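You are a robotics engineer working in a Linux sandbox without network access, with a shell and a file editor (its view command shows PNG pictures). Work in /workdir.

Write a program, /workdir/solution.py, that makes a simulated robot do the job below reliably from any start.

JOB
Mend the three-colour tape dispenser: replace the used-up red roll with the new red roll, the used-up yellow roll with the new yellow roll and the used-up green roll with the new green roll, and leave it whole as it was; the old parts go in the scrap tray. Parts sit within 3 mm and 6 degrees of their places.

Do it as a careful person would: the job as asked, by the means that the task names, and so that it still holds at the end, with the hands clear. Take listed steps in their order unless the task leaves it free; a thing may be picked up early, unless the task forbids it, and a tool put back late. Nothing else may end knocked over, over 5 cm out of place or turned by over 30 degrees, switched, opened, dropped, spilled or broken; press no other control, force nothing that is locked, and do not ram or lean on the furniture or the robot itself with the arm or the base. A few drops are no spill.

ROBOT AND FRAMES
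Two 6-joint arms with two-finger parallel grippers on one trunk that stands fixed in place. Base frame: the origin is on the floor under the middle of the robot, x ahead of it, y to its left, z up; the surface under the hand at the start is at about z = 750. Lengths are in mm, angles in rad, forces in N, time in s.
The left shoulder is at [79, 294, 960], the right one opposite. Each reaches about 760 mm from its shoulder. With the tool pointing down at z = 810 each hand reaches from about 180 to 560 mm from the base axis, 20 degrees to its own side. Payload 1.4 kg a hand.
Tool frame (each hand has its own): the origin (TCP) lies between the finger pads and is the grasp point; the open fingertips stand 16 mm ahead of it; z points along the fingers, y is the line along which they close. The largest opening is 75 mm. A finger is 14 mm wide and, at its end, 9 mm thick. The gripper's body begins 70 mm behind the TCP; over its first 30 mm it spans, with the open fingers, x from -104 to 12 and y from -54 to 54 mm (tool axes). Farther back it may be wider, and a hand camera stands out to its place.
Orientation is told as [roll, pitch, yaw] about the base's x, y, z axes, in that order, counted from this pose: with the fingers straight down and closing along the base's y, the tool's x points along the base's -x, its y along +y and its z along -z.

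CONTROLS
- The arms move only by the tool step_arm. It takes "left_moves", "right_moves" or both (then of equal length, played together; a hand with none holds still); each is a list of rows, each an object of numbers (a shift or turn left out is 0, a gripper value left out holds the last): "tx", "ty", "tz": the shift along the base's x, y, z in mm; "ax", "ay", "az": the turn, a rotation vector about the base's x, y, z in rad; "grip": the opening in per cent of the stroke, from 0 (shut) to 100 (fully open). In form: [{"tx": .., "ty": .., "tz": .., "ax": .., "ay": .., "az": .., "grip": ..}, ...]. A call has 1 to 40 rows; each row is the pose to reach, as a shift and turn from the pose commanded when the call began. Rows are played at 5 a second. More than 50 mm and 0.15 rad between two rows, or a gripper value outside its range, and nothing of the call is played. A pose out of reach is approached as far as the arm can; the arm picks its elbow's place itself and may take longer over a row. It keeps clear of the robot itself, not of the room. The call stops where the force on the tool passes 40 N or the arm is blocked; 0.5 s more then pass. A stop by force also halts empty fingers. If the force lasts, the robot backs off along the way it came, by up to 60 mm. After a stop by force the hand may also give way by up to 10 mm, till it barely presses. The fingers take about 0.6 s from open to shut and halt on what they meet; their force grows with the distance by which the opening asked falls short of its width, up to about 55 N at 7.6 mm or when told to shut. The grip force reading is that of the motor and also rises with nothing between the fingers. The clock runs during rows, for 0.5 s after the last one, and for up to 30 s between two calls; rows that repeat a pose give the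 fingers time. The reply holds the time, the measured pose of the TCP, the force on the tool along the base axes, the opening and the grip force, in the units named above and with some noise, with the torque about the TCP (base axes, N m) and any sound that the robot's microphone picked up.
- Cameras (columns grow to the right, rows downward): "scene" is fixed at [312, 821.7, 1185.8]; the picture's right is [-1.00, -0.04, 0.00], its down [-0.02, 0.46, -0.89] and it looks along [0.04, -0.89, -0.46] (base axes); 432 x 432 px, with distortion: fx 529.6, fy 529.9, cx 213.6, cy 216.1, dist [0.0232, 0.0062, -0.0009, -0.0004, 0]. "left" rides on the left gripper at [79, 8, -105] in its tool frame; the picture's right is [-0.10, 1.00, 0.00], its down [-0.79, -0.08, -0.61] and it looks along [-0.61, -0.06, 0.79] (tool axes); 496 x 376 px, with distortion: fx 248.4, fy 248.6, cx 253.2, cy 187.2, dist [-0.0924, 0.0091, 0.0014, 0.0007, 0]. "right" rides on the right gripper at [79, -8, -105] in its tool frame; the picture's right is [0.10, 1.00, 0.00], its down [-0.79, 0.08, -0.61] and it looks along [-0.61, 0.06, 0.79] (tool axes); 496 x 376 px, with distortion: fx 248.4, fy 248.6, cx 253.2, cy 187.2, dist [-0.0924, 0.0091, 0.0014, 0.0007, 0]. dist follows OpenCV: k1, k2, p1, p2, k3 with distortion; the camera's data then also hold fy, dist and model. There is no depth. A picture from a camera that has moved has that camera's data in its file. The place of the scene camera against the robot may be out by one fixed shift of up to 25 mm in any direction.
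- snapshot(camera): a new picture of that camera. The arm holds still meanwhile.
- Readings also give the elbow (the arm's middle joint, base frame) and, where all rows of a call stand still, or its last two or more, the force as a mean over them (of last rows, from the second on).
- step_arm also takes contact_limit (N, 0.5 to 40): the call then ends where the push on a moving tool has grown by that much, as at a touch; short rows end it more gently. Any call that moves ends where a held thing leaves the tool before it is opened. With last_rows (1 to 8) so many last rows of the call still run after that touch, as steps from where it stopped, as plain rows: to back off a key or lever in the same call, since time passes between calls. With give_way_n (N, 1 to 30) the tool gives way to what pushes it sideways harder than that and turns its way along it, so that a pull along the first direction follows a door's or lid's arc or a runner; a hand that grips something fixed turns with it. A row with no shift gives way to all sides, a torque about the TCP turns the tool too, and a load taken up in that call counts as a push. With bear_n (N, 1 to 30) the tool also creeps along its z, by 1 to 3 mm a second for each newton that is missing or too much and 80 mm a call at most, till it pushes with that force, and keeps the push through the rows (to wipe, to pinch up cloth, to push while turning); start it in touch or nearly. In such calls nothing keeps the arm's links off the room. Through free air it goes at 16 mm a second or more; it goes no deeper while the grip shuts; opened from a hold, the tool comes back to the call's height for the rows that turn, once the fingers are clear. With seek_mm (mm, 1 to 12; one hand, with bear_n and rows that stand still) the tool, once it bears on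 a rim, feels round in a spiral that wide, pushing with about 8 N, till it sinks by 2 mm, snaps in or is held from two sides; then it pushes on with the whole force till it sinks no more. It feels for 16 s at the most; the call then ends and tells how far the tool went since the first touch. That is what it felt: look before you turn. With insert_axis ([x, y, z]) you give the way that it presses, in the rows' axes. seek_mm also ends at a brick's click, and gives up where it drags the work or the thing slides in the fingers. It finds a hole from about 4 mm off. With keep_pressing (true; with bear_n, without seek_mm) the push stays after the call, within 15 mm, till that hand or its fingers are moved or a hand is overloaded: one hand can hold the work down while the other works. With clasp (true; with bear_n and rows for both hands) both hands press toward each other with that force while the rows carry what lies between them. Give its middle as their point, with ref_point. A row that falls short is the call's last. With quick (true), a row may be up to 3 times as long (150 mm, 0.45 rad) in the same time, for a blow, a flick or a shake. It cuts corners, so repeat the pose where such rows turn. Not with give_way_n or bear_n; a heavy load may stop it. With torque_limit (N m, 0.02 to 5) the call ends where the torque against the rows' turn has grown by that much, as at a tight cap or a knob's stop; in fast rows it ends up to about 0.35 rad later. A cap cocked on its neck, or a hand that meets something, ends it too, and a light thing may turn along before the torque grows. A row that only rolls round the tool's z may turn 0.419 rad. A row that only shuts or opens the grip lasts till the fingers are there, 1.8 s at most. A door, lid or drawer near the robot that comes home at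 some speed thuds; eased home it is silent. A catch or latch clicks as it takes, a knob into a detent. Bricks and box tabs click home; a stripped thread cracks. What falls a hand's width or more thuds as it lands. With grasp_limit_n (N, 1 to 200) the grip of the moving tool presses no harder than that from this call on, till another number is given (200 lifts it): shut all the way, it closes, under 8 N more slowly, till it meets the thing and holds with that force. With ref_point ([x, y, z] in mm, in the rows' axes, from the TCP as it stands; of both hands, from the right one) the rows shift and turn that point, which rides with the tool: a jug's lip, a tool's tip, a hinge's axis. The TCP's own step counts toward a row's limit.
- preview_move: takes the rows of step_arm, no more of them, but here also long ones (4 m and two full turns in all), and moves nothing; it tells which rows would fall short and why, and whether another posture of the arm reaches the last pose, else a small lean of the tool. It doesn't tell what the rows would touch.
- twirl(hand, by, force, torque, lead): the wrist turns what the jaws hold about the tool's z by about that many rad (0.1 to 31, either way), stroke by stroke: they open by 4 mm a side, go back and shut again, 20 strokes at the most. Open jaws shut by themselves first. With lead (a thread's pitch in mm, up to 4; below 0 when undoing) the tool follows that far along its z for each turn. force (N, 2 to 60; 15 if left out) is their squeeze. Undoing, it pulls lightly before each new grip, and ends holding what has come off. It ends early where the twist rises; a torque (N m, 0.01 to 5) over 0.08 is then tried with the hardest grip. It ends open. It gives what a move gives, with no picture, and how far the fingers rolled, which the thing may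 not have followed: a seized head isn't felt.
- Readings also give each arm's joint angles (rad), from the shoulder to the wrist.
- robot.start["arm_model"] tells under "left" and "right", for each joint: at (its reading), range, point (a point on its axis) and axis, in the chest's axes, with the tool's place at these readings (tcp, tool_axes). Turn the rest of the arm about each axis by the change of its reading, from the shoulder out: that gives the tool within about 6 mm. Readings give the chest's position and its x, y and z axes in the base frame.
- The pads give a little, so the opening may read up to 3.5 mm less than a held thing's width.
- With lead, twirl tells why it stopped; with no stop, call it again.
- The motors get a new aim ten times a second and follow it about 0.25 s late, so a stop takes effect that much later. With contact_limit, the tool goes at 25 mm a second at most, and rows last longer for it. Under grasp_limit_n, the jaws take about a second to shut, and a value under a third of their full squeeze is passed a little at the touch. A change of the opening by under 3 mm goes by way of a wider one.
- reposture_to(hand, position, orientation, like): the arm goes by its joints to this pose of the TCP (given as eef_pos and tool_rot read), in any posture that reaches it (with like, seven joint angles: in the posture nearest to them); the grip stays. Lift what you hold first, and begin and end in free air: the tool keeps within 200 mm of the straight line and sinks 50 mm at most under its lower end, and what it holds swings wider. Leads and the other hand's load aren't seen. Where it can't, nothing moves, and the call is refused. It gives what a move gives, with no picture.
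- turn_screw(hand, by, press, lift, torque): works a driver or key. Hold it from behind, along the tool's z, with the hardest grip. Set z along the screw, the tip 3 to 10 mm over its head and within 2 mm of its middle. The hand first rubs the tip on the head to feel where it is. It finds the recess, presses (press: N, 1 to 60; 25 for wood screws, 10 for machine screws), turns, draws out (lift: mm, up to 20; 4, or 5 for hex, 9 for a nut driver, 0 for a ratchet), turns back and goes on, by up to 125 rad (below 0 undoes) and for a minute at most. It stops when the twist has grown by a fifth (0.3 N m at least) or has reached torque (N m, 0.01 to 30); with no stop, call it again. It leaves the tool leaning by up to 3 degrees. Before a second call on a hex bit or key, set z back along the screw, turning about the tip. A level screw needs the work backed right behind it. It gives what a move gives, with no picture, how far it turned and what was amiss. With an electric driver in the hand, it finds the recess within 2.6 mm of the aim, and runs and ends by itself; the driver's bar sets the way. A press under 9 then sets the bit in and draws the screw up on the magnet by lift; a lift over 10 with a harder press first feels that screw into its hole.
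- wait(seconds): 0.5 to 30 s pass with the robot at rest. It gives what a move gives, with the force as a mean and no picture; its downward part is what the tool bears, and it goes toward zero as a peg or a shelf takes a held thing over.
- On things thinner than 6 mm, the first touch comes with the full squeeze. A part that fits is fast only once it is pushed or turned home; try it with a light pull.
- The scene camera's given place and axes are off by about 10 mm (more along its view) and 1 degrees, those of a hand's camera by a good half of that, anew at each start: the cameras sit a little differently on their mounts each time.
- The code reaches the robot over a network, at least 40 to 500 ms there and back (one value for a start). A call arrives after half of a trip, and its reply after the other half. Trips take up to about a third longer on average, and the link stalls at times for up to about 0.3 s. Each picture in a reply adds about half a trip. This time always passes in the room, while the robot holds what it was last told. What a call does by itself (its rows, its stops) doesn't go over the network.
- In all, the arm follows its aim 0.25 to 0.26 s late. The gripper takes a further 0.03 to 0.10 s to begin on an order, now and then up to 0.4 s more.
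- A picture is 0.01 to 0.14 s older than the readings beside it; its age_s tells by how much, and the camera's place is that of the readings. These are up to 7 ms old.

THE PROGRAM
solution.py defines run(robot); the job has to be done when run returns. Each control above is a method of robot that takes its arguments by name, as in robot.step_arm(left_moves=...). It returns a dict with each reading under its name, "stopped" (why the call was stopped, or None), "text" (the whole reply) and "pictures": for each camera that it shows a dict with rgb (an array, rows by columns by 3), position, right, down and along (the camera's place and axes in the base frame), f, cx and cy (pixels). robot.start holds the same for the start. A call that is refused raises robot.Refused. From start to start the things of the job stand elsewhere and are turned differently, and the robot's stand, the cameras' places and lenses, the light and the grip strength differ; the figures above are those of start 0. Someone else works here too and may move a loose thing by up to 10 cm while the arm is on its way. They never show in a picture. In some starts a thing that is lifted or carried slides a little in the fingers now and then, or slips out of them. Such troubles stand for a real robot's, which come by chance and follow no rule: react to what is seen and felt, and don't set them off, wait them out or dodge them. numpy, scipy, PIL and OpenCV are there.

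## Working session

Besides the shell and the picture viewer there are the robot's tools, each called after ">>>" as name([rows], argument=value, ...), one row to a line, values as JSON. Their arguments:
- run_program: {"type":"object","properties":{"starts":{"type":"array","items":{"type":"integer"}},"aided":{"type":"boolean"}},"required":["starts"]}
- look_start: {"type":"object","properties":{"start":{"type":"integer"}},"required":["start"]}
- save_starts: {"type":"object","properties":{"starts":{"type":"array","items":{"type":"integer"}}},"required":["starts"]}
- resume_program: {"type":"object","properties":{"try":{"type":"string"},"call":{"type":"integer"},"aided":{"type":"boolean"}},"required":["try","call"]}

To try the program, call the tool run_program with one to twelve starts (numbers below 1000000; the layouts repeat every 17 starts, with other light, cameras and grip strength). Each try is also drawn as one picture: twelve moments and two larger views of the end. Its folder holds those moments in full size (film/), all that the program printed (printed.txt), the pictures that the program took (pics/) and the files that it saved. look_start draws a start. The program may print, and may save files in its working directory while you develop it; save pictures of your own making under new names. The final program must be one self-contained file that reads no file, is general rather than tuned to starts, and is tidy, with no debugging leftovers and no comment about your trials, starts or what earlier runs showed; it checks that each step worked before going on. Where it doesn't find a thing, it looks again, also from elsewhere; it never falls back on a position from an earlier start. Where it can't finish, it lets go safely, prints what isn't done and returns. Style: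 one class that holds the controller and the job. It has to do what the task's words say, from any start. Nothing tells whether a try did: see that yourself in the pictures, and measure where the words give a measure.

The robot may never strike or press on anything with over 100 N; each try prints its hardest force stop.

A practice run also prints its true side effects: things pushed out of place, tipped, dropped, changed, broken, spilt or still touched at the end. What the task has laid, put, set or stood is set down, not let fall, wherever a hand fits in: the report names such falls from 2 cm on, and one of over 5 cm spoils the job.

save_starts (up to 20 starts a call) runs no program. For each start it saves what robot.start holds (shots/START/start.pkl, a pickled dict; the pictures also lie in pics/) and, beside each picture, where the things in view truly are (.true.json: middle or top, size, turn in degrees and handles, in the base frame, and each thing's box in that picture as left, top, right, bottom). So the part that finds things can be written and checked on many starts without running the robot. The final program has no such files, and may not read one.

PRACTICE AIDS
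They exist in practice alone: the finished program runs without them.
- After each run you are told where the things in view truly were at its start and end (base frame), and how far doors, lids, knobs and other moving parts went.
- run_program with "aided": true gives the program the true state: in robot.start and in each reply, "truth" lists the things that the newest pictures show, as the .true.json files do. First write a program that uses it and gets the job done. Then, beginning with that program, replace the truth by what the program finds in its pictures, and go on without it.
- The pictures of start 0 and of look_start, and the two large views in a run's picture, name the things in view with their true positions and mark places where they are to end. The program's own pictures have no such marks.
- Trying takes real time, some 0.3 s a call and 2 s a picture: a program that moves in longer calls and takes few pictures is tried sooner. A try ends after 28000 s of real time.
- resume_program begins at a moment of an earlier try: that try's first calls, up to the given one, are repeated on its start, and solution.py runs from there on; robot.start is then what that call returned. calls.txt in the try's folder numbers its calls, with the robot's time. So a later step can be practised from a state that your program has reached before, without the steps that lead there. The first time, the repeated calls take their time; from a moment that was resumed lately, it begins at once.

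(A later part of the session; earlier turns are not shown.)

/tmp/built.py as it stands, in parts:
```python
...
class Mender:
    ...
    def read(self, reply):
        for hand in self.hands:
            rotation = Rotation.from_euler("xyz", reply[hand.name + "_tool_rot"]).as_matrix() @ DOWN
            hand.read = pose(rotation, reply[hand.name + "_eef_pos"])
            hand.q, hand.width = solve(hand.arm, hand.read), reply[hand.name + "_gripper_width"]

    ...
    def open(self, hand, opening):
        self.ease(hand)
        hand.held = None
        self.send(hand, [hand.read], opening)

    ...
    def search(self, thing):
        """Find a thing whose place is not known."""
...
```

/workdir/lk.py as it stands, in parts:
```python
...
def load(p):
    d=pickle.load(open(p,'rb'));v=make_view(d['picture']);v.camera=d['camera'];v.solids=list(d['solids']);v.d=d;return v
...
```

```bash
cd /workdir; cat src/a_geometry.py src/c_models.py
```

```text
"""Change the three rolls of a three-colour tape dispenser with two arms."""
from collections import Counter
from contextlib import suppress
from functools import lru_cache
from itertools import chain, islice, product
from types import SimpleNamespace as Record

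import cv2
import numpy as np
from scipy.spatial import ConvexHull
from scipy.spatial.transform import Rotation

# Lengths are in mm. Poses are 4 x 4 matrices. Rolls, cores and spindles have their axis along
# their own x, which points from the spindle's nose to its collar. The dispenser's frame has its
# origin in the middle spindle, x along the spindles, y toward the cutters and z up.
COLOURS = ("red", "yellow", "green")
BAY = {"red": 54.0, "yellow": 0.0, "green": -54.0}
TABLE = 750.0
AXLE_HEIGHT = 45.0
ROLL, CORE, BORE, HALF = 27.0, 17.0, 13.0, 9.5
DRUM, COLLAR, NOSE, SPINDLE, PIN = 12.5, 15.0, 15.5, 18.5, 24.5
TRAY = Record(half=np.array([85.0, 65.0]), floor=4.0, rim=25.0)
STROKE = 75.0
GLOSS = 0.35  # A shiny mantle mirrors its surroundings at the edges and looks this much thinner.
X, Y, Z = np.eye(3)
SIDE = {"left": 1, "right": -1}


# ---------------------------------------------------------------------------------- geometry

def unit(v):
    v = np.asarray(v, float)
    return v / np.maximum(np.linalg.norm(v, axis=-1, keepdims=True), 1e-9)


def norm(v):
    return float(np.linalg.norm(v))


def turn(vector):
    return cv2.Rodrigues(np.asarray(vector, float))[0]


def turn_of(matrix):
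    return Rotation.from_matrix(matrix[:3, :3]).as_rotvec()


def pose(rotation=np.eye(3), at=(0, 0, 0)):
    T = np.eye(4)
    T[:3, :3], T[:3, 3] = rotation, at
    return T


def shift(vector):
    return pose(at=vector)


def spin(axis, degrees):
    return pose(turn(unit(axis) * np.radians(degrees)))


def inverse(T):
    return pose(T[:3, :3].T, -T[:3, :3].T @ T[:3, 3])


def apply(T, points):
    return np.asarray(points, float) @ T[:3, :3].T + T[:3, 3]


def axis_pose(at, axis, up):
    """The pose at a point with its x along the axis and its z as near to `up` as can be."""
    x = unit(axis)
    z = unit(up - x * (x @ up))
    return pose(np.c_[x, np.cross(z, x), z], at)


def blend(A, B, share):
    rotation = turn(turn_of(B @ inverse(A)) * share) @ A[:3, :3]
    return pose(rotation, A[:3, 3] + (B[:3, 3] - A[:3, 3]) * share)


def difference(A, B):
    """The shift and the turn that lead from B to A."""
    return np.r_[A[:3, 3] - B[:3, 3], turn_of(A @ inverse(B))]


def apart(A, B):
    """The distance and the angle (rad) between two poses."""
    return norm(A[:3, 3] - B[:3, 3]), norm(turn_of(A @ inverse(B)))


def angle(a, b):
    return float(np.degrees(np.arccos(np.clip(unit(a) @ unit(b), -1, 1))))


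def lattice(*spans):
    axes = [np.arange(-int(reach / step), int(reach / step) + 1) * step for reach, step in spans]
    return np.stack(np.meshgrid(*axes, indexing="ij"), -1).reshape(-1, len(axes))


def solid(corners, grow=0.0):
    """A convex body as rows of planes (n, d), with n.p + d < 0 inside."""
    planes = np.unique(ConvexHull(np.asarray(corners, float)).equations.round(5), axis=0)
    return planes - [0, 0, 0, grow]


def box(low, high):
    return np.r_[np.c_[np.eye(3), -np.asarray(high, float)], np.c_[-np.eye(3), low]]


def cylinder(radius, start, end, grow=0.0, sides=20):
    t = np.arange(sides) * 2 * np.pi / sides
    mantle = np.c_[np.zeros(sides), np.cos(t), np.sin(t), np.full(sides, -radius)]
    return np.r_[mantle, [[-1, 0, 0, start], [1, 0, 0, -end]]] - [0, 0, 0, grow]


def moved(T, solids):
    back = inverse(T)
    return [planes @ back for planes in solids]


def clearance(points, solids):
    """About the least distance between the points and the solids; below zero inside."""
    return min([(points @ s[:, :3].T + s[:, 3]).max(1).min() for s in solids], default=999.0)


def entry(points, planes):
    """At which share of its way from the origin each point's ray enters a solid; infinite if never."""
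    slope = points @ planes[:, :3].T
    slope = np.where(np.abs(slope) < 1e-9, 1e-9, slope)
    shares = -planes[:, 3] / slope
    enters = np.where(slope < 0, shares, 0).max(1)
    return np.where(enters < np.where(slope > 0, shares, np.inf).min(1), enters, np.inf)


# -------------------------------------------------------------------------------- kinematics

def make_arm(model, chest):
    """An arm that turns, bends three times in an upright plane, leans out of it and rolls."""
    used = [i for i, axis in enumerate(model["axis"]) if norm(axis) > 0.5]
    u, _, vt = np.linalg.svd(np.array(model["tool_axes"]).T)
    points, axes = apply(chest, model["point"])[used], unit(np.array(model["axis"])[used] @ chest[:3, :3].T)
    tool = chest @ pose(u @ vt, model["tcp"])
    wrist = points[5] + axes[5] * ((points[4] - points[5]) @ axes[5])
    flat, sense = unit((wrist - points[0]) * (1, 1, 0)) + 1j * Z, -np.sign(axes[0][2])
    arm = Record(used=used, zero=np.array(model["at"])[used], range=np.array(model["range"])[used],
                 points=points, axes=axes, tool=tool, wrist=apply(inverse(tool), wrist),
                 shoulder=(points[1] - points[0]) @ flat, links=np.abs(np.diff(points[1:4] @ flat)),
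                 offset=(wrist - points[3]) @ flat / (sense * axes[4] @ flat),
                 senses=np.array([sense, 1, 1, 1, sense, sense]))
    arm.start = link_angles(arm, tool)
    return arm


def link_angles(arm, T):
    """The joints' angles, but for their zeros, at one or many poses of the tool."""
    x, z = T[..., :3, 0], T[..., :3, 2]
    wrist = T[..., :3, :3] @ arm.wrist + T[..., :3, 3] - arm.points[0]
    out = unit(wrist * (1, 1, 0))
    across, flat = np.cross(Z, out), out + 1j * Z
    ahead = unit(np.cross(z, across))
    hand, (upper, fore) = (ahead * flat).sum(-1), arm.links
    span = (wrist * flat).sum(-1) - arm.shoulder - arm.offset * hand
    bend = np.arccos(np.clip((upper ** 2 + abs(span) ** 2 - fore ** 2) / (2 * upper * abs(span)), -1, 1))
    first = np.angle(span) + bend
    second = np.angle(span - upper * np.exp(1j * first))
    return np.stack([-np.arctan2(out[..., 1], out[..., 0]), -first, first - second, second - np.angle(hand),
                     np.arcsin(np.clip((z * across).sum(-1), -1, 1)),
                     np.arctan2((np.cross(ahead, x) * z).sum(-1), -(ahead * x).sum(-1))], -1)


def solve(arm, T):
    """The joint angles for one or many poses of the tool."""
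    q, middle = arm.zero + arm.senses * (link_angles(arm, T) - arm.start), arm.range.mean(1)
    return (q - middle + np.pi) % (2 * np.pi) - np.pi + middle


def margin(arm, q):
    """How far (rad) joint angles are from their limits and from a straight elbow."""
    return np.minimum(np.minimum(q - arm.range[:, 0], arm.range[:, 1] - q).min(-1), q[..., 2] - 0.4)


def forward(arm, q):
    """The tool's pose, and a point and the direction of each joint's axis."""
    R, t, points, axes = np.eye(3), np.zeros(3), [], []
    for point, axis, change in zip(arm.points, arm.axes, q - arm.zero):
        points.append(R @ point + t)
        axes.append(R @ axis)
        R = R @ turn(axis * change)
        t = points[-1] - R @ point
    return pose(R, t) @ arm.tool, np.array(points), np.array(axes)


def joint_loads(arm, q):
    """A rough guess of the torque (N m) that the arm's weight puts on each joint."""
    T, points, axes = forward(arm, q)
    masses = [(1, points[1:3].mean(0), 1.2), (2, points[2:4].mean(0), 1.0),
              (3, points[3:5].mean(0), 0.45), (5, apply(T, (-40, 0, -120)), 1.0)]
    return np.array([sum(axes[j] @ np.cross(at - points[j], -Z * 9.81e-3 * mass)
                         for link, at, mass in masses if link >= j) for j in range(6)])


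def joint_errors(terms, loads):
    """True less read joint angles: an offset, a sag under load and the play taken up by it."""
    offset, sag, play = np.reshape(terms, (3, 6))
    return offset + sag * loads + play * np.tanh(loads / 0.1)


# ------------------------------------------------------------------------ shapes of the things

def lines(items, step, trim=1.0):
    """Edges along straight lines, each given as start, end, inner side and change of colour."""
    rows = []
    for start, end, inward, change in items:
        start, span = np.array(start, float), np.subtract(end, start)
        count = max(1, round((norm(span) - 2 * trim) / step) + 1)
        for t in np.linspace(trim, norm(span) - trim, count + 2)[1:-1]:
            rows.append([start + unit(span) * t, unit(span), inward, change])
    return tuple(np.array(rows, float).reshape(-1, 4, 3).transpose(1, 0, 2))


def arc(eye, radius, place, inward, change, facing=(-1.0, 1.0)):
    """Edges on a circle round x where the mantle faces the eye so much; inward is (x, radial)."""
    t = np.linspace(0, 2 * np.pi, int(3.2 * radius), endpoint=False)
    out = np.c_[np.zeros(len(t)), np.cos(t), np.sin(t)]
    toward = (unit(eye - out * radius - X * place) * out).sum(1)
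    out = out[(toward > facing[0]) & (toward < facing[1])]
    return (out * radius + X * place, np.cross(X, out), out * inward[1] + X * inward[0],
            np.tile(change, (len(out), 1)))


def flanks(eye, radius, start, end, change):
    """The two straight edges in a cylinder's outline."""
    distance, items = np.hypot(eye[1], eye[2]), []
    for side in (-1, 1) if distance > radius + 1 else ():
        t = np.arctan2(eye[2], eye[1]) + side * np.arccos(radius / distance)
        out = np.array([0, np.cos(t), np.sin(t)])
        items.append((out * radius + X * start, out * radius + X * end, -out, change))
    return lines(items, 2.0, 0.0)


def rims(eye, radius, start, end, change):
    """The round edges in a cylinder's outline."""
    return [arc(eye, radius, place, (0, -1), change, (-1, -0.05)) if side * (eye[0] - place) > 0
            else arc(eye, radius, place, (-side, 0), change, (0.1, 1))
            for side, place in ((-1, start), (1, end))]


def joined(parts):
    return tuple(np.concatenate(arrays) for arrays in zip(*parts))


def parts_of(radius, spindle):
    """A new roll, a used-up core or a bare spindle as cylinders: radius, start, end and material.
    `spindle` tells how far a spindle stands out of its home in a ring; it is None without one."""
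    parts = {ROLL: [(ROLL, -HALF, HALF, "tape"), (CORE, -HALF - 0.1, HALF + 0.1, "card")],
             CORE: [(CORE, -HALF, HALF, "card"), (CORE + 0.1, -3.2, 3.2, "tape")], DRUM: []}[radius]
    if spindle is None:
        return parts + [(BORE, -HALF - 0.2, HALF + 0.2, "air")]
    return parts + [(r, start + spindle, end + spindle, "black")
                    for r, start, end in ((DRUM, -NOSE, HALF), (COLLAR, HALF, SPINDLE), (2.5, -PIN, PIN))]


def round_model(colour, radius, spindle):
    """The edges of what `parts_of` describes."""
    hue, parts = HUE[colour], parts_of(radius, spindle)
    solids = [cylinder(r, start, end, -0.7) for r, start, end, _ in parts[:1] + parts[1 + (radius > DRUM):]]

    def model(eye):
        face, outline, edges = np.sign(eye[0]) * HALF, hue if radius == ROLL else ANY, []
        if radius > DRUM:
            edges += rims(eye, radius, -HALF, HALF, outline)
            edges.append(flanks(eye, radius - GLOSS * (radius == ROLL), -HALF, HALF, outline))
        if radius == ROLL:
            edges.append(arc(eye, CORE, face, (0, 1), hue * 0.5 + DARK * 0.7))
        if radius == CORE:
            edges += [arc(eye, CORE, side * 3.2, (-side, 0), hue + DARK * 0.36, (0.12, 1)) for side in (-1, 1)]
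        if spindle is None:
            edges.append(arc(eye, BORE, face, (0, 1), LIGHT))
        else:
            drum, collar = ((r - GLOSS, start, end, DARK) for r, start, end, _ in parts[-3:-1])
            edges += [rims(eye, *drum)[0], flanks(eye, *drum), flanks(eye, *collar), rims(eye, *collar)[1]]
        return joined(edges), solids
    return model


def dispenser_shape():
    half, base, slot = 7.35, -30.7, 3.7
    outer = 81 + half
    wall = [(-46.5, -8.8), (-25, 12), (-7.9, 12), (7.9, 12), (24, 12), (50, -0.3)]
    brow, foot = np.array([0, 84.8, -0.3]), np.array([0, 97.3, base])
    items, solids = [], []
    for x in (-81, -27, 27, 81):
        for side in (-1, 1):
            face = x + side * half
            items += [((face, *wall[k]), (face, *wall[k + 1]), -side * X, LIGHT if abs(face) < 85 else ANY)
                      for k in (0, 1, 3, 4)]
            items.append(((x - half, side * 7.9, 12), (x + half, side * 7.9, 12), side * Y, LIGHT))
        for outline in ([(-46.5, base), *wall[:3], (-slot, 5.4), (-slot, base)],
                        [(slot, base), (slot, 5.4), *wall[3:], (50, base)],
                        [(-slot, base), (slot, base), (slot, -2.5), (-slot, -2.5)]):
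            solids.append(solid([(x + side * half, *p) for p in outline for side in (-1, 1)], -0.4))
    front = [(50, base), wall[-1], brow[1:], foot[1:]]
    solids.append(solid([(side * outer, *p) for p in front for side in (-1, 1)], -0.4))
    for colour, x in BAY.items():
        items.append(((x - 27 + half, *wall[-1]), (x + 27 - half, *wall[-1]), Y, LIGHT))
        left, right, hue = X * (x - 13.9), X * (x + 13.9), HUE[colour]
        for a, b in ((np.array([0, 54, -0.3]), np.array([0, 72, -0.3])),
                     (brow + (foot - brow) * 0.22 + Y * 0.3, brow + (foot - brow) * 0.77 + Y * 0.3)):
            items += [(a + left, a + right, b - a, hue), (b + left, b + right, a - b, hue),
                      (a + left, b + left, X, hue), (a + right, b + right, -X, hue)]
    for side in (-1, 1):
        items.append(((side * outer, -46.5, base), foot + side * outer * X, Z, LIGHT))
        items.append(((side * outer, *wall[-1]), brow + side * outer * X, -side * X, ANY))
    items.append((foot - outer * X, foot + outer * X, Z, LIGHT))
    return lines(items, 4.0, 0.0), solids + [box((-89.5, -54, -AXLE_HEIGHT), (89.5, 100, base - 1))]


DISPENSER_EDGES, DISPENSER_SOLIDS = dispenser_shape()
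LABELS = [(0, 63, 0), (0, 91, -15)]
FINGER = [(6.5, 15, 2.7), (-6.4, 15, 2.7), (6.5, -12, 7.5), (-25.5, -12, 7.5), (6.5, -48, 22.4),
          (-38, -30, 10), (6.5, -62, 24), (-62, -48, 14), (-100, -62, 14)]


def finger_model(width):
    """The outline of both fingers as their own camera sees it; FINGER holds x, z and thickness."""
    items = []
    for side in (-1, 1):
        def at(x, z, thick):
            return np.array([x, side * (width / 2 + thick), z])
        tip, heel = at(6.5, 15, 0), at(-6.4, 15, 0)
        items += [(tip, at(*FINGER[0]), -Z, DARK), (at(*FINGER[0]), at(*FINGER[2]), -side * Y, DARK),
                  (at(*FINGER[2]), at(6.5, -43, 20.3), -side * Y, DARK), (tip, heel, side * Y, DARK),
                  (heel, at(-32, -21, 0), side * Y, DARK)]
    edges = joined([lines(items, 2.0, 0.5), lines(items[::5], 0.4, 0.6)])
    return lambda eye: (edges, [])


def hand_parts(width):
    """The corners of a hand's two fingers, body, wrist and camera, in the tool's frame."""
    fingers = [np.array([(x, side * (width / 2 + k * thick), z) for x, z, thick in FINGER for k in (0, 1)])
               for side in (-1, 1)]
    corners = np.array([(x, y, z) for x in (-1, 1) for y in (-1, 1) for z in (-1, 1)])
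    return fingers + [corners * half + middle for half, middle in (
        ((58, 56, 19), (-46, 0, -81)), ((34, 34, 55), (-45, 0, -155)), ((58, 19, 15), (46, 0, -116)))]


@lru_cache(None)
def hand_shape(width):
    """A hand's convex parts, and points along their edges that are densest at the fingertips."""
    parts, points = hand_parts(width), []
    for finger in parts[:2]:
        for a, b in ((0, 2), (0, 12), (1, 5), (2, 16), (3, 17), (5, 13), (3, 7), (7, 17)):
            points.append(finger[a] + np.outer(np.linspace(0, 1, 14 if a < 4 < b else 5) ** 2, finger[b] - finger[a]))
    points += [part.mean(0) + lattice((1, 0.5), (1, 1), (1, 1)) * np.ptp(part, axis=0) / 2 for part in parts[2:]]
    body = parts[2].mean(0) + lattice((1, 0.2), (1, 0.2), (1, 1)) * np.ptp(parts[2], axis=0) / 2
    return Record(solids=[solid(part) for part in parts], points=np.concatenate(points), body=body)


def hand_solids(width, grow=0.0):
    return [planes - [0, 0, 0, grow] for planes in hand_shape(round(width)).solids]


def hand_points(width=STROKE):
    return hand_shape(round(width)).points


def bodies_apart(A, B):
    """How far the bodies of two hands are from where the robot itself would keep them apart."""
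    shape = hand_shape(STROKE)
    return min(clearance(apply(T, shape.body), shape.solids[2:3]) for T in (inverse(A) @ B, inverse(B) @ A)) - 21


def hands_apart(A, width, B, other_width):
    """The clearance between two hands."""
    return min(clearance(apply(inverse(B) @ A, hand_points(width)), hand_solids(other_width)),
               clearance(apply(inverse(A) @ B, hand_points(other_width)), hand_solids(width)), bodies_apart(A, B))


def nominal_camera(hand):
    right, along = unit([-0.0975 * SIDE[hand], 0.9952, 0]), np.array([-0.6091, -0.0596 * SIDE[hand], 0.7908])
    along = unit(along - right * (along @ right))
    return pose(np.c_[right, np.cross(along, right), along], (79.2, 7.7 * SIDE[hand], -104.3))


def in_hand(tilt, along, depth):
    """A thing's pose in the tool's frame: its axis is `tilt` degrees off the way back along the
    fingers, and the point `along` its axis lies `depth` ahead of the TCP."""
    axis = np.array([-np.sin(np.radians(tilt)), 0, -np.cos(np.radians(tilt))])
    return axis_pose(Z * depth - axis * along, axis, np.cross(axis, Y))


TRUNK = [box((-150, -445, 780), (160, 445, 852)), box((0, 250, 850), (110, 350, 1050)),
         box((0, -350, 850), (110, -250, 1050))]


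def in_side_walls(points, *places):
    """Which points are so far aside of the desk's middle and of these places that a wall may stand there."""
    ys = [place[1, 3] for place in places]
    low, high = min([-300] + ys) - 85, max([300] + ys) + 85
    return (points[:, 0] > 280) & (points[:, 2] < TABLE + 215) & ((points[:, 1] < low) | (points[:, 1] > high))


def make_thing(name, colour, radius, force, spindle):
    """`fast` tells whether a spindle has snapped into it, `shifted` whether it has been set down
    elsewhere, `hint` where to look if its place is lost, and `missed` how often that was in vain."""
    return Record(name=name, colour=colour, radius=radius, force=force, spindle=spindle, fast=spindle is not None,
                  place=None, shifted=False, hint=np.array([350, -250, TABLE]), missed=0, done=False)


def model_of(thing):
    return round_model(thing.colour, thing.radius, thing.spindle)


def solids_of(thing):
    return [cylinder(r, start, end, 1) for r, start, end, _ in parts_of(thing.radius, thing.spindle)]


def resting_height(parts, axis):
    """How far a round thing's middle is above its lowest point."""
    return max(r * np.hypot(*axis[:2]) - min(start * axis[2], end * axis[2]) for r, start, end, _ in parts)


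def girth(thing, grip):
    """The width of a thing where the pads meet it."""
    return 2 * (COLLAR if apply(inverse(grip), 10 * Z)[0] > HALF else thing.radius)


def from_side(grip):
    return abs(grip[2, 0]) < 0.68
```

```bash
cd /workdir; cat dev.py; grep -h -A1 "== inspect" runs/025_start*/log.txt | grep -v "^--" | cut -c1-170 | grep -v "== insp" | head -70
```

```text
# development wrapper: logs, overlays and truth comparison around the real program
import glob,os,pickle,time,traceback,sys
SRC=''.join(open(f).read() for f in sorted(glob.glob('/workdir/src/[a-z]_*.py')))
open('/tmp/built.py','w').write(SRC)
exec(compile(SRC,'/tmp/built.py','exec'))
np.set_printoptions(precision=1,suppress=True,linewidth=200)
BUDGET=620;MAXREC=7
G=Record(rec=0,log=None,n=0,t=0,truth={},view=None,fits=[],calls=[],step='')
def say(*a):
    if G.log: print(f'[{G.n} t{G.t:.0f}]',*a,file=G.log,flush=True)
def draw(v,fits,s=2):
    im=cv2.resize((np.clip(v.image/200,0,1)**.75*255).astype(np.uint8),None,fx=s,fy=s,interpolation=cv2.INTER_CUBIC)
    for f in fits:
        if not hasattr(f,'pixels'): continue
        for q,g in zip(f.pixels,f.good):
            cv2.circle(im,tuple(((q+.5)*s*16-8).astype(int).tolist()),12,(0,255,255) if g else (255,0,255),-1,cv2.LINE_AA,4)
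    return im
VIEWS=[]
_fit=fit
def fit(view,model,guess,slack,play,keep=3):
    f=_fit(view,model,guess,slack,play,keep)
    if not hasattr(view,'fits'): view.fits=[];VIEWS.append(view)
    view.fits.append(f);f.guess=guess
    return f
def flush(keep=0):
    while len(VIEWS)>keep:
        v=VIEWS.pop(0)
        if hasattr(v,'n'): cv2.imwrite(f'dbg/{v.n:03d}_{v.hand.name[0]}.jpg',draw(v,[f for f in v.fits if f.score>.35] or v.fits)[...,::-1],[1,88]);save(G.m,v)
class Spy:
    def __init__(s,r): s.r=r;s.start=r.start;s.Refused=r.Refused;s.keep(r.start)
    def keep(s,res):
        for t in res.get('truth',[]):
            if 'centre' in t and t['name']!='ribbed spindle': G.truth[t['name']]=t
        sp=[t for t in res.get('truth',[]) if t['name']=='ribbed spindle']
        if 'truth' in res: G.spindles=sp;G.fresh=res['truth']
        G.t=res.get('t',G.t)
    def __getattr__(s,k):
        def call(**kw):
            if G.n>=BUDGET: raise KeyboardInterrupt('budget')
            res=getattr(s.r,k)(**kw);G.n+=1;s.keep(res)
            odd=[l[:200] for l in res['text'].split('\n') if any(w in l for w in('reach','heard','short','left the','slip','meet'))]
            if odd or res.get('stopped'): say('!!',k,res.get('stopped'),odd)
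            G.calls.append((k,kw,{a:b for a,b in res.items() if a!='pictures'}))
            return res
        return call
def tru(name):
    t=G.truth.get(name);return None if t is None else np.array(t['centre'])
def desc(T): return f'{T[:3,3]} ax{np.round(T[:3,0]*100).astype(int)}'
class Dev(Mender):
    def view_from(s,hand,picture):
        v=super().view_from(hand,picture);v.n=G.n;v.picture=picture;v.truth=getattr(G,'fresh',None);return v
    def learn(s,view,found):
        b=s.belief.copy();seen=view.camera@found.T
        stands=pose(turn(Z*b[38]),(*b[36:38],795))
        super().learn(view,found)
        say(f'  learn {view.hand.name} v{view.n} {found.score:.2f}/{found.count} miss',seen[:3,3]-stands[:3,3],np.degrees(turn_of(seen@inverse(stands))),'REJECTED' if (b==s.belief).all() else '')
    def look(s,hand):
        before=hand.holds if hand.held else None
        v=super().look(hand)
        if hand.held:
            f=v.fits[0];raw=hand.camera@f.T
            say(f'  held {hand.held.name} {f.score:.2f}/{f.count}',desc(raw),'was',desc(before),'w',hand.width,'sp',hand.held.spindle)
        v.step=G.step;v.held=hand.held and hand.held.name;v.holds=getattr(hand,'holds',None)
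        return v
    def measure(s,view,model,guess,slack,play,keep=3):
        f=super().measure(view,model,guess,slack,play,keep)
        if sys._getframe(1).f_code.co_name not in('<listcomp>','best'): say(f'  measure v{getattr(view,"n","")} {f.score:.2f}/{f.count}',desc(f.place),'off',f.place[:3,3]-guess[:3,3],f'{angle(f.place[:3,0],guess[:3,0]):.1f}deg')
        return f
    def settle(s,hand,T,*a,**k):
        n=G.n;ok=super().settle(hand,T,*a,**k);now=s.tool(hand)
        say(f'  settle {hand.name} {G.n-n} calls err',now[:3,3]-T[:3,3],f'{np.degrees(apart(now,T)[1]):.1f}deg',ok);return ok
    def shut(s,hand,force,width):
        ok=super().shut(hand,force,width);say(f'  shut {hand.name} for {width} w',hand.width,ok,'other moved',s.tool(hand.other)[:3,3]-getattr(s,'p0',s.tool(hand.other)[:3,3]) if G.step in('meet',) else '');return ok
    def meeting(s,holder,grips,width):
        p=super().meeting(holder,grips,width)
        say('  meeting',p and (desc(p.place),f'room {hands_apart(inverse(holder.holds),holder.width,p.T,width):.1f} body {bodies_apart(inverse(holder.holds),p.T):.1f} grip',desc(inverse(p.T)),'q',solve(holder.arm,p.place@inverse(holder.holds)),solve(holder.other.arm,p.place@p.T)));return p
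    def approach(s,hand,T,gaps,way=Z):
        s.p0=s.tool(hand.other)[:3,3]
        super().approach(hand,T,gaps,way)
        if gaps: say(f'  approach {hand.name} to {gaps[-1]} err',s.tool(hand)[:3,3]-T[:3,3]-way*gaps[-1],'q3 %.2f'%hand.q[2])
    def spot(s,view,thing,near,*a):
        f=super().spot(view,thing,near,*a)
        if not a:
            b=f or max(s.fits,key=lambda f:f.score*f.count*f.paint**4,default=None)
            say(f'  spot v{view.n} {thing.name}','FOUND' if f else 'none',b and f'{desc(b.place)} sp {b.spindle} {b.score:.2f}/{b.count} paint {b.paint:.2f}')
            if not hasattr(view,'fits'): view.fits=[];VIEWS.append(view)
            if b and hasattr(b,'pixels'): b.guess=b.T;view.fits.append(b)
        return f
    def recover(s):
        G.rec+=1
        if not isinstance(sys.exc_info()[1],(Trouble,type(None))): say('Error',traceback.format_exc()[-700:])
        if G.rec>MAXREC: say('RECOVER',sys.exc_info()[1]);raise KeyboardInterrupt('too many recoveries')
        say('RECOVER',sys.exc_info()[1]);say('  truth',[(t['name'],t['centre'],t.get('tilt')) for t in getattr(G,'fresh',[]) if any(k in t['name'] for k in('red','yellow','green','ribbed')) and 'centre' in t and abs(t['centre'][2]-795)>1]);super().recover();say('  holds',[(h.held and h.held.name,h.width) for h in s.hands])
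def save(s,v):
    hand=v.hand
    pickle.dump(dict(picture=v.picture,hand=hand.name,q=v.q,width=v.width,other=v.other,camera=v.camera,mount=hand.camera,solids=v.solids,truth=v.truth,step=getattr(v,'step',''),
        held=getattr(v,'held',None),holds=getattr(v,'holds',None),fits=[(f.T,f.guess,f.score,f.count) for f in getattr(v,'fits',[])],dispenser=s.dispenser),open(f'dbg/{v.n:03d}_{hand.name[0]}.pkl','wb'))
def traced(name):
    base=getattr(Mender,name)
    def f(s,*a,**k):
        G.step=name;say('==',name,*[getattr(x,'name',x) for x in a if isinstance(x,str) or hasattr(x,'name')])
        try: r=base(s,*a,**k)
        except Trouble as e: raise
        if name=='share_work': say('  keeper',s.keeper.name)
        if name=='survey':
            for h in s.hands:
                say('cam',h.name,h.camera[:3,3],'terms',np.degrees(s.belief[h.terms]).round(2).tolist())
            say('dispenser',desc(s.dispenser),tru('used-up yellow roll'),'tray',s.tray is not None and desc(s.tray),tru('scrap tray'))
            for c in COLOURS: say(c,s.rolls[c].place is not None and s.rolls[c].place[:3,3],tru(c+' roll'))
            cv2.imwrite('dbg/bare.png',np.uint8(255-s.relief()[::-1,::-1]*3))
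        flush(2);return r
    setattr(Dev,name,f)
for name in STEPS if 'STEPS' in globals() else 'survey hand_over meet scrap draw_spindle thread seat push_home inspect search pick put_down set_aside find_tray share_work'.split():
    if hasattr(Mender,name): traced(name)
def run(robot):
    os.makedirs('dbg',exist_ok=True);G.log=open('log.txt','w');t0=time.process_time()
    m=Dev(Spy(robot));G.m=m
    try: m.mend()
    except Trouble as e: say('END',e)
    except KeyboardInterrupt as e: say('ABORT',e)
    except Exception: say(traceback.format_exc()[-900:])
    say('DONE' if all(t.done for t in m.things[:6]) else 'UNFINISHED');flush();pickle.dump(G.calls,open('calls.pkl','wb'));say('cpu',time.process_time()-t0)
[179 t328]   measure v179 0.93/76 [494.3 135.7 797.2] ax[-7 99  8] off [0.  4.5 1.9] 4.2deg
[213 t362]   measure v213 0.96/81 [494.7 134.6 796.6] ax[-7 99  8] off [-0.4  3.5  1.5] 4.3deg
[245 t396]   measure v245 0.94/79 [495.1 134.6 796.7] ax[-8 99  8] off [0.1 3.9 1.7] 4.3deg
[279 t432]   measure v279 0.91/78 [495.2 134.  796.7] ax[-7 99  8] off [0.2 3.7 1.4] 4.2deg
[310 t464]   measure v310 0.93/80 [495.  133.4 796.6] ax[ -7 100   7] off [0.1 3.5 1.4] 4.1deg
[455 t689]   measure v455 0.92/77 [498.7  78.8 797. ] ax[ -6 100   6] off [-0.3  3.7  1.9] 3.2deg
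[487 t723]   measure v487 0.93/76 [498.9  79.2 797.4] ax[-7 99  8] off [-0.2  3.9  2.2] 4.2deg
[178 t371]   measure v178 0.90/74 [345.6  76.4 796.8] ax[66 75 -7] off [-2.1 -2.4  1.5] 4.0deg
[212 t409]   measure v212 0.96/72 [345.7  75.1 796.4] ax[64 76 -7] off [-2.1 -3.1  1.3] 3.6deg
[243 t449]   measure v243 0.90/81 [346.9  75.6 795.7] ax[65 76 -8] off [-0.6 -1.6  1. ] 4.3deg
[383 t692]   measure v383 0.70/59 [315.1  37.  797.4] ax[64 76  5] off [2.9 2.9 2. ] 3.0deg
[414 t733]   measure v414 0.65/55 [314.6  36.4 797.6] ax[65 76  5] off [2.7 2.5 2.1] 3.4deg
[448 t776]   measure v448 0.63/55 [315.1  37.  797.8] ax[65 76  5] off [2.6 2.5 2.1] 2.9deg
[479 t818]   measure v479 0.63/54 [314.8  36.8 797.4] ax[64 76  6] off [2.4 2.1 2.2] 3.8deg
[158 t305]   measure v158 0.91/82 [432.   26.9 796.3] ax[-53  85   7] off [-0.9  2.   1.1] 3.8deg
[295 t539]   measure v295 0.90/83 [463.7 -21.3 795.8] ax[-52  85   8] off [-0.8  2.2  1.2] 4.4deg
[156 t353]   measure v156 0.93/82 [385.8 -66.6 796.7] ax[29 95  8] off [1.3 3.4 2. ] 4.7deg
[190 t400]   measure v190 0.95/81 [386.9 -66.6 796.4] ax[32 95  8] off [1.2 2.9 1.8] 4.7deg
[223 t446]   measure v223 0.91/79 [387.3 -66.2 796.5] ax[30 95  8] off [1.4 3.6 1.8] 4.4deg
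[254 t489]   measure v254 0.93/79 [386.4 -66.6 796.5] ax[30 95  7] off [1.1 3.7 1.7] 4.1deg
[285 t531]   measure v285 0.93/81 [386.9 -67.  796.8] ax[31 95  7] off [1.6 3.4 1.8] 4.3deg
[318 t577]   measure v318 0.93/80 [386.8 -66.9 796.5] ax[31 95  8] off [1.5 3.8 1.8] 4.3deg
[459 t851]   measure v459 0.90/77 [ 371.2 -117.3  797.4] ax[29 95  6] off [1.7 3.5 1.8] 3.6deg
[492 t897]   measure v492 0.90/80 [ 370.7 -118.6  797.1] ax[29 95  7] off [1.3 3.  2.2] 4.2deg
[158 t305]   measure v158 0.95/82 [360.1 105.  797.1] ax[24 97  7] off [1.5 3.6 1.8] 4.1deg
[193 t345]   measure v193 0.93/86 [359.7 103.7 796.8] ax[25 97  7] off [0.5 2.1 1.5] 4.0deg
[324 t582]   measure v324 0.73/64 [349.9  52.2 797.7] ax[25 97  5] off [1.2 2.8 1.8] 2.9deg
[358 t620]   measure v358 0.67/58 [350.1  52.5 797.2] ax[23 97  4] off [1.2 3.1 1.6] 2.5deg
[389 t659]   measure v389 0.78/67 [350.   51.7 797.6] ax[24 97  4] off [1.4 3.2 1.9] 2.6deg
[420 t694]   measure v420 0.66/57 [350.2  52.  797.3] ax[24 97  4] off [1.2 3.2 1.6] 2.4deg
[451 t733]   measure v451 0.76/65 [350.5  52.  797.4] ax[24 97  6] off [1.5 3.7 1.8] 3.3deg
[482 t768]   measure v482 0.76/65 [349.8  51.4 797.3] ax[24 97  5] off [1.3 3.5 1.8] 2.8deg
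[600 t974]   measure v600 0.84/76 [336.4  -3.8 795.6] ax[23 97  4] off [-0.   0.8 -0.4] 2.7deg
[154 t313]   measure v154 0.91/81 [347.9 141.1 796.5] ax[  4 100   7] off [0.4 3.2 1.7] 4.0deg
[185 t350]   measure v185 0.94/81 [348.5 141.8 796.6] ax[  5 100   7] off [0.7 3.3 1.5] 4.5deg
[216 t386]   measure v216 0.97/83 [348.1 141.  796.2] ax[  5 100   7] off [0.4 3.1 1.2] 4.2deg
[247 t422]   measure v247 0.93/85 [348.6 141.  796.5] ax[  5 100   7] off [0.6 2.4 1.4] 4.3deg
[402 t693]   measure v402 0.96/75 [345.9  78.7 796.7] ax[  4 100  -5] off [ 0.2 -4.1  1.5] 2.9deg
[437 t734]   measure v437 0.96/71 [346.3  79.  796.9] ax[  4 100  -6] off [ 0.2 -4.   1.6] 3.4deg
[469 t772]   measure v469 0.92/72 [344.4  80.7 796.6] ax[  4 100  -6] off [ 0.1 -3.1  1.5] 3.2deg
[501 t809]   measure v501 0.95/75 [344.8  80.6 796.9] ax[  4 100  -5] off [-0.1 -2.9  1.5] 3.1deg
[147 t306]   measure v147 0.95/75 [437.4 148.1 796.5] ax[83 55 -7] off [-1.5 -1.4  1.1] 3.5deg
[278 t555]   measure v278 0.99/74 [392.5 117.5 796.6] ax[84 54 -6] off [-1.8 -1.2  0.9] 3.2deg
[411 t799]   measure v411 0.99/75 [348.2  87.5 796.8] ax[84 54 -5] off [-1.4 -1.3  1.1] 2.7deg
[165 t351]   measure v165 0.89/72 [326.3   2.5 796.8] ax[-28  96   6] off [-1.2  3.2  1.5] 3.5deg
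[197 t392]   measure v197 0.91/78 [326.7   2.  796.4] ax[-28  96   6] off [-0.9  2.6  1.1] 3.3deg
[312 t598]   measure v312 0.91/73 [341.5 -48.1 797. ] ax[-28  96   6] off [-0.9  4.1  1.8] 3.7deg
[343 t636]   measure v343 0.74/64 [341.7 -47.7 797.1] ax[-27  96   5] off [-1.2  4.1  2.4] 3.1deg
[375 t678]   measure v375 0.73/63 [341.9 -48.3 796.9] ax[-28  96   2] off [-1.   3.4  2. ] 1.0deg
[409 t721]   measure v409 0.85/73 [342.8 -47.5 797. ] ax[-27  96   6] off [-0.7  3.8  2.1] 3.7deg
[440 t760]   measure v440 0.86/74 [342.7 -47.5 797.2] ax[-28  96   6] off [-1.   3.9  2.3] 3.4deg
[474 t802]   measure v474 0.81/70 [342.5 -47.9 796.7] ax[-28  96   5] off [-1.1  3.8  2.2] 2.9deg
[609 t1060]   measure v609 0.64/61 [ 358.3 -105.   792.8] ax[-28  96   5] off [-0.  -1.8 -1.6] 2.9deg
[161 t337]   measure v161 0.93/75 [459.8 154.5 796.9] ax[-11  99   7] off [-0.   4.3  1.8] 3.9deg
[192 t376]   measure v192 0.93/80 [459.6 153.1 797.4] ax[-11  99   8] off [0.  4.2 2. ] 4.7deg
[223 t416]   measure v223 0.92/79 [459.9 153.3 796.9] ax[-11  99   8] off [-0.1  3.9  1.7] 4.3deg
[256 t457]   measure v256 0.91/81 [459.9 153.1 797.3] ax[-12  99   8] off [-0.2  3.4  1.9] 4.6deg
[301 t528]   measure v301 0.96/76 [459.9 153.5 797. ] ax[-10  99   7] off [-0.2  4.1  1.8] 4.2deg
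[437 t781]   measure v437 0.92/79 [467.1  98.8 797.2] ax[-12  99   5] off [-0.1  3.4  1.7] 3.1deg
[469 t821]   measure v469 0.92/81 [466.7  98.4 797.2] ax[-11  99   7] off [-0.2  3.3  1.8] 3.8deg
```

```bash
cd /workdir; grep -h -A1 "== inspect" runs/024_start*/log.txt | grep -v "^--" | cut -c1-170 | grep -v "== insp" | head -20; cat src/b_vision.py; cat lk.py; ./C 25:11 179 179 red
```

```text
[142 t249]   measure v142 0.96/86 [343.8 -31.6 794.3] ax[-17  98   4] off [ 0.3  1.1 -0.3] 2.2deg
[256 t428]   measure v256 0.96/87 [352.2 -83.5 794.3] ax[-17  98   3] off [ 0.3  0.7 -0.5] 1.7deg
[377 t622]   measure v377 0.97/88 [ 362.2 -137.3  794.1] ax[-17  98   4] off [ 0.2  0.5 -0.9] 2.0deg
[136 t284]   measure v136 0.97/88 [328.3 160.5 795.3] ax[-81  59   4] off [-0.6  0.2 -0.1] 2.1deg
[245 t485]   measure v245 0.96/87 [371.3 129.7 795.6] ax[-80  59   5] off [-0.7  0.6 -0. ] 2.4deg
[448 t826]   measure v448 0.95/83 [415.7  97.  794.4] ax[-81  59   4] off [-0.1  0.1 -0.8] 1.9deg
[193 t316]   measure v193 0.97/76 [393.7 118.9 796.3] ax[84 55 -4] off [-0.5  0.   0.3] 2.1deg
[304 t493]   measure v304 0.95/76 [350.3  88.3 796.5] ax[84 54 -3] off [1.  0.  0.1] 1.6deg
[309 t610]   measure v309 0.85/77 [341.7 -50.7 795.3] ax[-29  96   3] off [-0.4  1.  -0. ] 1.8deg
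[426 t821]   measure v426 0.91/88 [ 356.8 -104.5  794.2] ax[-28  96   3] off [ 0.1 -1.4 -1. ] 1.7deg
[509 t974]   measure v509 0.99/81 [323.5   0.1 792. ] ax[-29  96   3] off [-3.5 -0.2 -3.7] 2.2deg
[541 t1015]   measure v541 0.92/72 [321.5  -1.  792.2] ax[-27  96   3] off [-5.3 -2.2 -3.9] 2.0deg
[575 t1061]   measure v575 0.90/91 [337.9   4.3 790. ] ax[-33  94   2] off [11.2  4.4 -5.2] 3.0deg
[606 t1101]   measure v606 0.93/70 [315.8  -0.8 791.9] ax[-27  96   3] off [-10.4  -1.2  -3.7] 2.1deg
[139 t249]   measure v139 0.96/82 [489.9 129.  794.8] ax[65 76 -4] off [ 0.8  1.2 -0.6] 1.8deg
[260 t439]   measure v260 0.95/81 [454.9  86.6 795.4] ax[65 76 -5] off [ 0.8  0.4 -0.3] 2.3deg
[370 t612]   measure v370 0.93/86 [417.8  45.7 794.7] ax[66 75  5] off [ 0.4  0.9 -0.4] 2.8deg

# ------------------------------------------------------------------- fitting edges in pictures
# A model maps the eye's place (in the model's frame) to its edges and its solids. Edges are four
# arrays: points, directions, the way to the edge's inner side, and the change of colour that is
# expected on going there (zero for any).

LIGHT, DARK, ANY = np.ones(3) / 3, -np.ones(3) / 3, np.zeros(3)
HUE = {"red": np.array([0.8, -0.6, -0.2]), "yellow": np.array([0.4, 0.3, -0.7]),
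       "green": np.array([-0.7, 0.8, -0.1])}


def make_view(picture):
    u, _, vt = np.linalg.svd(np.c_[picture["right"], picture["down"], picture["along"]])
    image = np.asarray(picture["rgb"], np.float32)
    sample = image[:int(0.45 * len(image))].reshape(-1, 3)
    return Record(image=image * (120 / max(np.percentile(sample.mean(1), 70), 40)),
                  camera=pose(u @ vt, picture["position"]), solids=[], slopes={},
                  focal=np.array([picture["f"], picture.get("fy", picture["f"])]),
                  centre=np.array([picture["cx"], picture["cy"]]),
                  dist=np.array(picture.get("dist", np.zeros(5)), float))


def project(view, points):
    depth = np.maximum(points[..., 2], 1.0)
    x, y = points[..., 0] / depth, points[..., 1] / depth
    k1, k2, p1, p2, k3 = view.dist
    r = np.minimum(x * x + y * y, 3.0)
    bent = [x * k + 2 * p1 * x * y + p2 * (r + 2 * x * x), y * k + p1 * (r + 2 * y * y) + 2 * p2 * x * y]
    return np.stack(bent, -1) * view.focal + view.centre


def on_level(view, pixels, height):
    """Where the rays of the pixels meet a level plane, in the base frame."""
    K = np.array([[view.focal[0], 0, view.centre[0]], [0, view.focal[1], view.centre[1]], [0, 0, 1]])
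    flat = cv2.undistortPoints(np.asarray(pixels, float).reshape(-1, 1, 2), K, view.dist)[:, 0]
    rays = np.c_[flat, np.ones(len(flat))] @ view.camera[:3, :3].T
    eye = view.camera[:3, 3]
    return eye + rays * ((height - eye[2]) / np.minimum(rays[:, 2:], -1e-3))


def in_sight(view, points, solids=(), border=4):
    """The pixels of points given in the camera's frame, and which of them can be seen."""
    pixels = project(view, points)
    size = np.array(view.image.shape[1::-1])
    seen = (points[:, 2] > 20) & (pixels > border).all(1) & (pixels < size - 1 - border).all(1)
    for planes in [*solids, *view.solids]:
        seen[seen] = entry(points[seen], planes) >= 1
    return pixels, seen


def visible_edges(view, model, T):
    (points, along, inward, change), solids = model(inverse(T)[:3, 3])
    pixels, seen = in_sight(view, apply(T, points), moved(T, solids))
    points, along, inward, change, pixels = (a[seen] for a in (points, along, inward, change, pixels))
    normals = unit(project(view, apply(T, points + 0.1 * along)) - pixels)[:, ::-1] * [-1, 1]
    inside = project(view, apply(T, points + 0.1 * inward)) - pixels
    return points, pixels, normals * np.where((inside * normals).sum(1) < 0, -1, 1)[:, None], change


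def edge_strength(step, change):
    return np.where(np.abs(change).sum(-1) > 0, (step * change).sum(-1), np.abs(step).mean(-1))


def search_edges(view, pixels, normals, change, reach):
    """The offsets and strengths of the four best edges along each normal."""
    offsets = np.arange(-reach - 1.5, reach + 1.51, 0.5)
    profile = 0
    for aside in (-1, 0, 1):
        at = (pixels + aside * normals[:, ::-1] * [-1, 1])[:, None] + normals[:, None] * offsets[:, None]
        profile += cv2.remap(view.image, at.astype(np.float32), None, cv2.INTER_LINEAR,
                             borderMode=cv2.BORDER_REPLICATE) / 3
    step = (profile[:, 4:] + profile[:, 3:-1] - profile[:, 1:-3] - profile[:, :-4]) / 2
    strength = edge_strength(step, change[:, None])
    a, b, c = strength[:, :-2], strength[:, 1:-1], strength[:, 2:]
    peaks = np.where((b > a) & (b >= c) & (b > 3), b, 0)
    places = offsets[3:-3] + np.clip(0.25 * (a - c) / np.minimum(a - 2 * b + c, -1e-6), -0.5, 0.5)
    best = np.argsort(-peaks, 1)[:, :4]
    return np.take_along_axis(places, best, 1), np.take_along_axis(peaks, best, 1)


def track(view, model, start, slack, play, reaches=(5, 3, 2), prior=None):
    """Refine a pose (camera frame) that is known to about `slack` mm and `play` rad."""
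    T, prior = start, start if prior is None else prior
    stiffness = np.diag(1 / np.repeat([slack, play], 3) ** 2)
    for reach in reaches:
        points, pixels, normals, change = visible_edges(view, model, T)
        if len(points) < 12:
            return Record(T=T, score=0.0, count=0)
        offsets, strength = search_edges(view, pixels, normals, change, reach)
        aims, rows = (pixels * normals).sum(1)[:, None] + offsets, np.arange(len(points))
        for k in range(6):
            sigma = max(0.5, 0.5 * reach * 0.75 ** k)
            placed = apply(T, points)
            pixels = project(view, placed)
            misses = aims - (pixels * normals).sum(1)[:, None]
            weights = np.minimum(strength / 25, 1) / (1 + (misses / sigma) ** 2) ** 2
            pick = weights.argmax(1)
            miss, weight = misses[rows, pick], weights[rows, pick] / (2 * sigma) ** 2
            G = np.stack([((project(view, placed + e / 20) - pixels) * normals).sum(1) * 20
                          for e in np.eye(3)], 1)
            J = np.c_[G, np.cross(placed - T[:3, 3], G)]
            H = J.T @ (J * weight[:, None]) + stiffness
            step = np.linalg.solve(H, J.T @ (weight * miss) + stiffness @ difference(prior, T))
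            T = pose(turn(step[3:]) @ T[:3, :3], T[:3, 3] + step[:3])
    good = (np.abs(miss) < 1) & (strength[rows, pick] > 5)
    return Record(T=T, score=good.mean(), count=good.sum(), spread=np.linalg.inv(H),
                  pixels=pixels, good=good)


def sweep(view, model, T, slack, keep, rough=False):
    """The poses within `slack` mm at which the model's edges lie best on the picture's, with scores."""
    points, _, normals, change = visible_edges(view, model, T)
    if len(points) < 12:
        return []
    size = max(norm(T[:3, 3]), 50) / view.focal[0]
    step = max(1.5 * size, slack / (5 if rough else 12))
    shifts = lattice((0 if rough else slack, max(4 * step, slack / 3)), (slack, step), (slack, step))
    shifts = apply(axis_pose((0, 0, 0), T[:3, 3], Y), shifts)
    blur = 1.5 if step < 2 * size else 2.5
    if blur not in view.slopes:
        soft = cv2.GaussianBlur(view.image, (0, 0), blur) * blur / 3.2
        view.slopes[blur] = np.dstack([cv2.Sobel(soft, -1, 1, 0), cv2.Sobel(soft, -1, 0, 1)])
    few = np.unique(np.linspace(0, len(points) - 1, 100).astype(int))
    pixels = np.rint(project(view, apply(T, points[few]) + shifts[:, None])).astype(int)
    pixels = np.clip(pixels, 0, np.array(view.image.shape[1::-1]) - 1)
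    either = ~change[few].any(1)
    weights = normals[few, :, None] * np.where(either[:, None], LIGHT, change[few])[:, None]
    strength = np.einsum("spk,pk->sp", view.slopes[blur][pixels[..., 1], pixels[..., 0]], weights.reshape(-1, 6))
    scores = np.clip(np.where(either, abs(strength), strength) / 20, -0.3, 1).sum(1) / (len(few) + 20)
    found = []
    for _ in range(keep):
        best = scores.argmax()
        found.append(Record(T=shift(shifts[best]) @ T, score=scores[best]))
        scores[np.abs(pixels - pixels[best]).max((1, 2)) < 3 * blur] = -1
    return found


def fit(view, model, guess, slack, play, keep=3):
    """Find a model within `slack` mm of a guessed pose in the camera's frame."""
    starts = [guess] + [start.T for start in sweep(view, model, guess, slack, keep)]
    fits = [track(view, model, T, slack, play, prior=guess) for T in starts]
    return max(fits, key=lambda f: f.count * f.score)

# offline helper: load a saved look and try fits on it
import pickle,sys,numpy as np,cv2
import dev
from dev import *
def load(p):
    d=pickle.load(open(p,'rb'));v=make_view(d['picture']);v.camera=d['camera'];v.solids=list(d['solids']);v.d=d;return v
def show(v,items,out,s=6,box=None,pad=45):
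    im=cv2.resize((np.clip(v.image/200,0,1)**.6*255).astype(np.uint8),None,fx=s,fy=s,interpolation=cv2.INTER_CUBIC)
    allp=[]
    for it in items:
        if isinstance(it,tuple):
            p,px,n,c=visible_edges(v,it[0],it[1]);good=[None]*len(px)
        else:
            if not hasattr(it,'pixels'): continue
            px,good=it.pixels,it.good
        allp+=list(px)
        for q,g in zip(px,good):
            cv2.circle(im,tuple(((q+.5)*s*16-8).astype(int).tolist()),24,(255,255,0) if g is None else (0,255,255) if g else (255,0,255),-1,cv2.LINE_AA,4)
    if box is None:
        c=np.mean(allp,0);box=[c[0]-pad,c[1]-pad,c[0]+pad,c[1]+pad]
    x0,y0,x1,y1=[max(0,int(b*s)) for b in box]
    im=im[y0:y1,x0:x1]
    if out: cv2.imwrite(out,im[...,::-1])
    return im
179 snapshot [('red roll', [492.0, 140.0, 795.0], 90), ('used-up red roll', [488.0, 374.0, 771.0], 90)]
```

View /workdir/runs/025_start11/dbg/179_l.jpg

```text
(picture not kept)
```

```bash
cd /workdir; cat > t_insp.py <<'EOF'
import glob,re,pickle,sys
from lk import *
import dev
cases=[]
for d in sorted(glob.glob('runs/02[345]_start*')):
    L=open(d+'/log.txt').read().split('\n')
    start=None
    for i,l in enumerate(L):
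        if '== inspect' in l:
            col=l.split()[-2];m=re.search(r'measure v(\d+)',L[i+1])
            if not m: continue
            f=glob.glob(f'{d}/dbg/{int(m.group(1)):03d}_*.pkl')
            if f: cases.append((d,col,f[0]))
def truth_along(d,col,dd):
    tr={t['name']:t for t in dd['truth'] if 'centre' in t}
    disp=[t for t in dd['truth'] if 'dispenser' in t['name']]
    return tr.get(col+' roll'),disp
if __name__=='__main__':
    print(len(cases))
    d,col,f=cases[-1];v=load(f);print(truth_along(d,col,v.d))
    print(v.d['truth'])
EOF
python3 t_insp.py | cut -c1-2500
```

```text
91
({'name': 'yellow roll', 'centre': [474.0, 88.0, 795.0], 'size': [54.0, 54.0, 19.0], 'yaw': 5.0, 'tilt': 90, 'foot_top_z': [766.0, 824.0]}, [{'name': 'three-colour tape dispenser', 'centre': [451.0, 85.0, 778.0], 'size': [179.0, 154.0, 57.0], 'yaw': -84.0, 'tilt': 0, 'foot_top_z': [750.0, 807.0]}, {'name': 'tape dispenser', 'centre': [712.0, -13.0, 776.0], 'size': [49.0, 90.0, 52.0], 'yaw': -90.0, 'tilt': 0, 'foot_top_z': [750.0, 801.0]}])
[{'name': 'three-colour tape dispenser', 'centre': [451.0, 85.0, 778.0], 'size': [179.0, 154.0, 57.0], 'yaw': -84.0, 'tilt': 0, 'foot_top_z': [750.0, 807.0]}, {'name': 'ribbed spindle', 'centre': [468.0, 142.0, 795.0], 'size': [30.0, 30.0, 49.0], 'yaw': 5.0, 'tilt': 90, 'foot_top_z': [775.0, 815.0]}, {'name': 'ribbed spindle', 'centre': [474.0, 88.0, 795.0], 'size': [30.0, 30.0, 49.0], 'yaw': -175.0, 'tilt': 90, 'foot_top_z': [776.0, 814.0]}, {'name': 'ribbed spindle', 'centre': [479.0, 34.0, 795.0], 'size': [30.0, 30.0, 49.0], 'yaw': 1.0, 'tilt': 90, 'foot_top_z': [780.0, 810.0]}, {'name': 'red roll', 'centre': [468.0, 142.0, 795.0], 'size': [54.0, 54.0, 19.0], 'yaw': 5.0, 'tilt': 90, 'foot_top_z': [766.0, 824.0]}, {'name': 'yellow roll',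 'centre': [474.0, 88.0, 795.0], 'size': [54.0, 54.0, 19.0], 'yaw': 5.0, 'tilt': 90, 'foot_top_z': [766.0, 824.0]}, {'name': 'green roll', 'centre': [624.0, -100.0, 759.0], 'size': [54.0, 54.0, 19.0], 'yaw': 116.0, 'tilt': 0, 'foot_top_z': [750.0, 769.0]}, {'name': 'used-up red roll', 'centre': [506.0, 326.0, 771.0], 'size': [34.0, 34.0, 19.0], 'yaw': 121.0, 'tilt': 90, 'foot_top_z': [750.0, 792.0]}, {'name': 'used-up yellow roll', 'centre': [417.0, 273.0, 771.0], 'size': [34.0, 34.0, 19.0], 'yaw': 121.0, 'tilt': 90, 'foot_top_z': [750.0, 792.0]}, {'name': 'used-up green roll', 'centre': [479.0, 34.0, 795.0], 'size': [34.0, 34.0, 19.0], 'yaw': 31.0, 'tilt': 90, 'foot_top_z': [778.0, 812.0]}, {'name': 'scrap', 'top': [459.0, 300.0, 754.0], 'size': [124.0, 164.0], 'yaw': -59.0}, {'name': 'scrap tray', 'centre': [459.0, 300.0, 762.0], 'size': [130.0, 170.0, 25.0], 'yaw': -59.0, 'tilt': 0, 'foot_top_z': [750.0, 775.0]}, {'name': 'tape dispenser', 'centre': [712.0, -13.0, 776.0], 'size': [49.0, 90.0, 52.0], 'yaw': -90.0, 'tilt': 0, 'foot_top_z': [750.0, 801.0]}, {'name': 'tape spindle', 'centre': [722.0, -13.0, 787.0], 'size': [26.0, 24.0, 30.0], 'yaw': 90.0, 'tilt': 90, 'foot_top_z': [774.0, 800.0]}, {'name': 'empty tape core', 'centre': [722.0, -17.0, 787.0], 'size': [35.0, 35.0, 12.0], 'yaw': 100.0, 'tilt': 90, 'foot_top_z': [769.0, 804.0]}, {'name': 'supply tray', 'centre': [495.0, -240.0, 756.0], 'size': [110.0, 270.0, 12.0], 'yaw': -90.0, 'tilt': 0, 'foot_top_z': [750.0, 762.0]}]
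```

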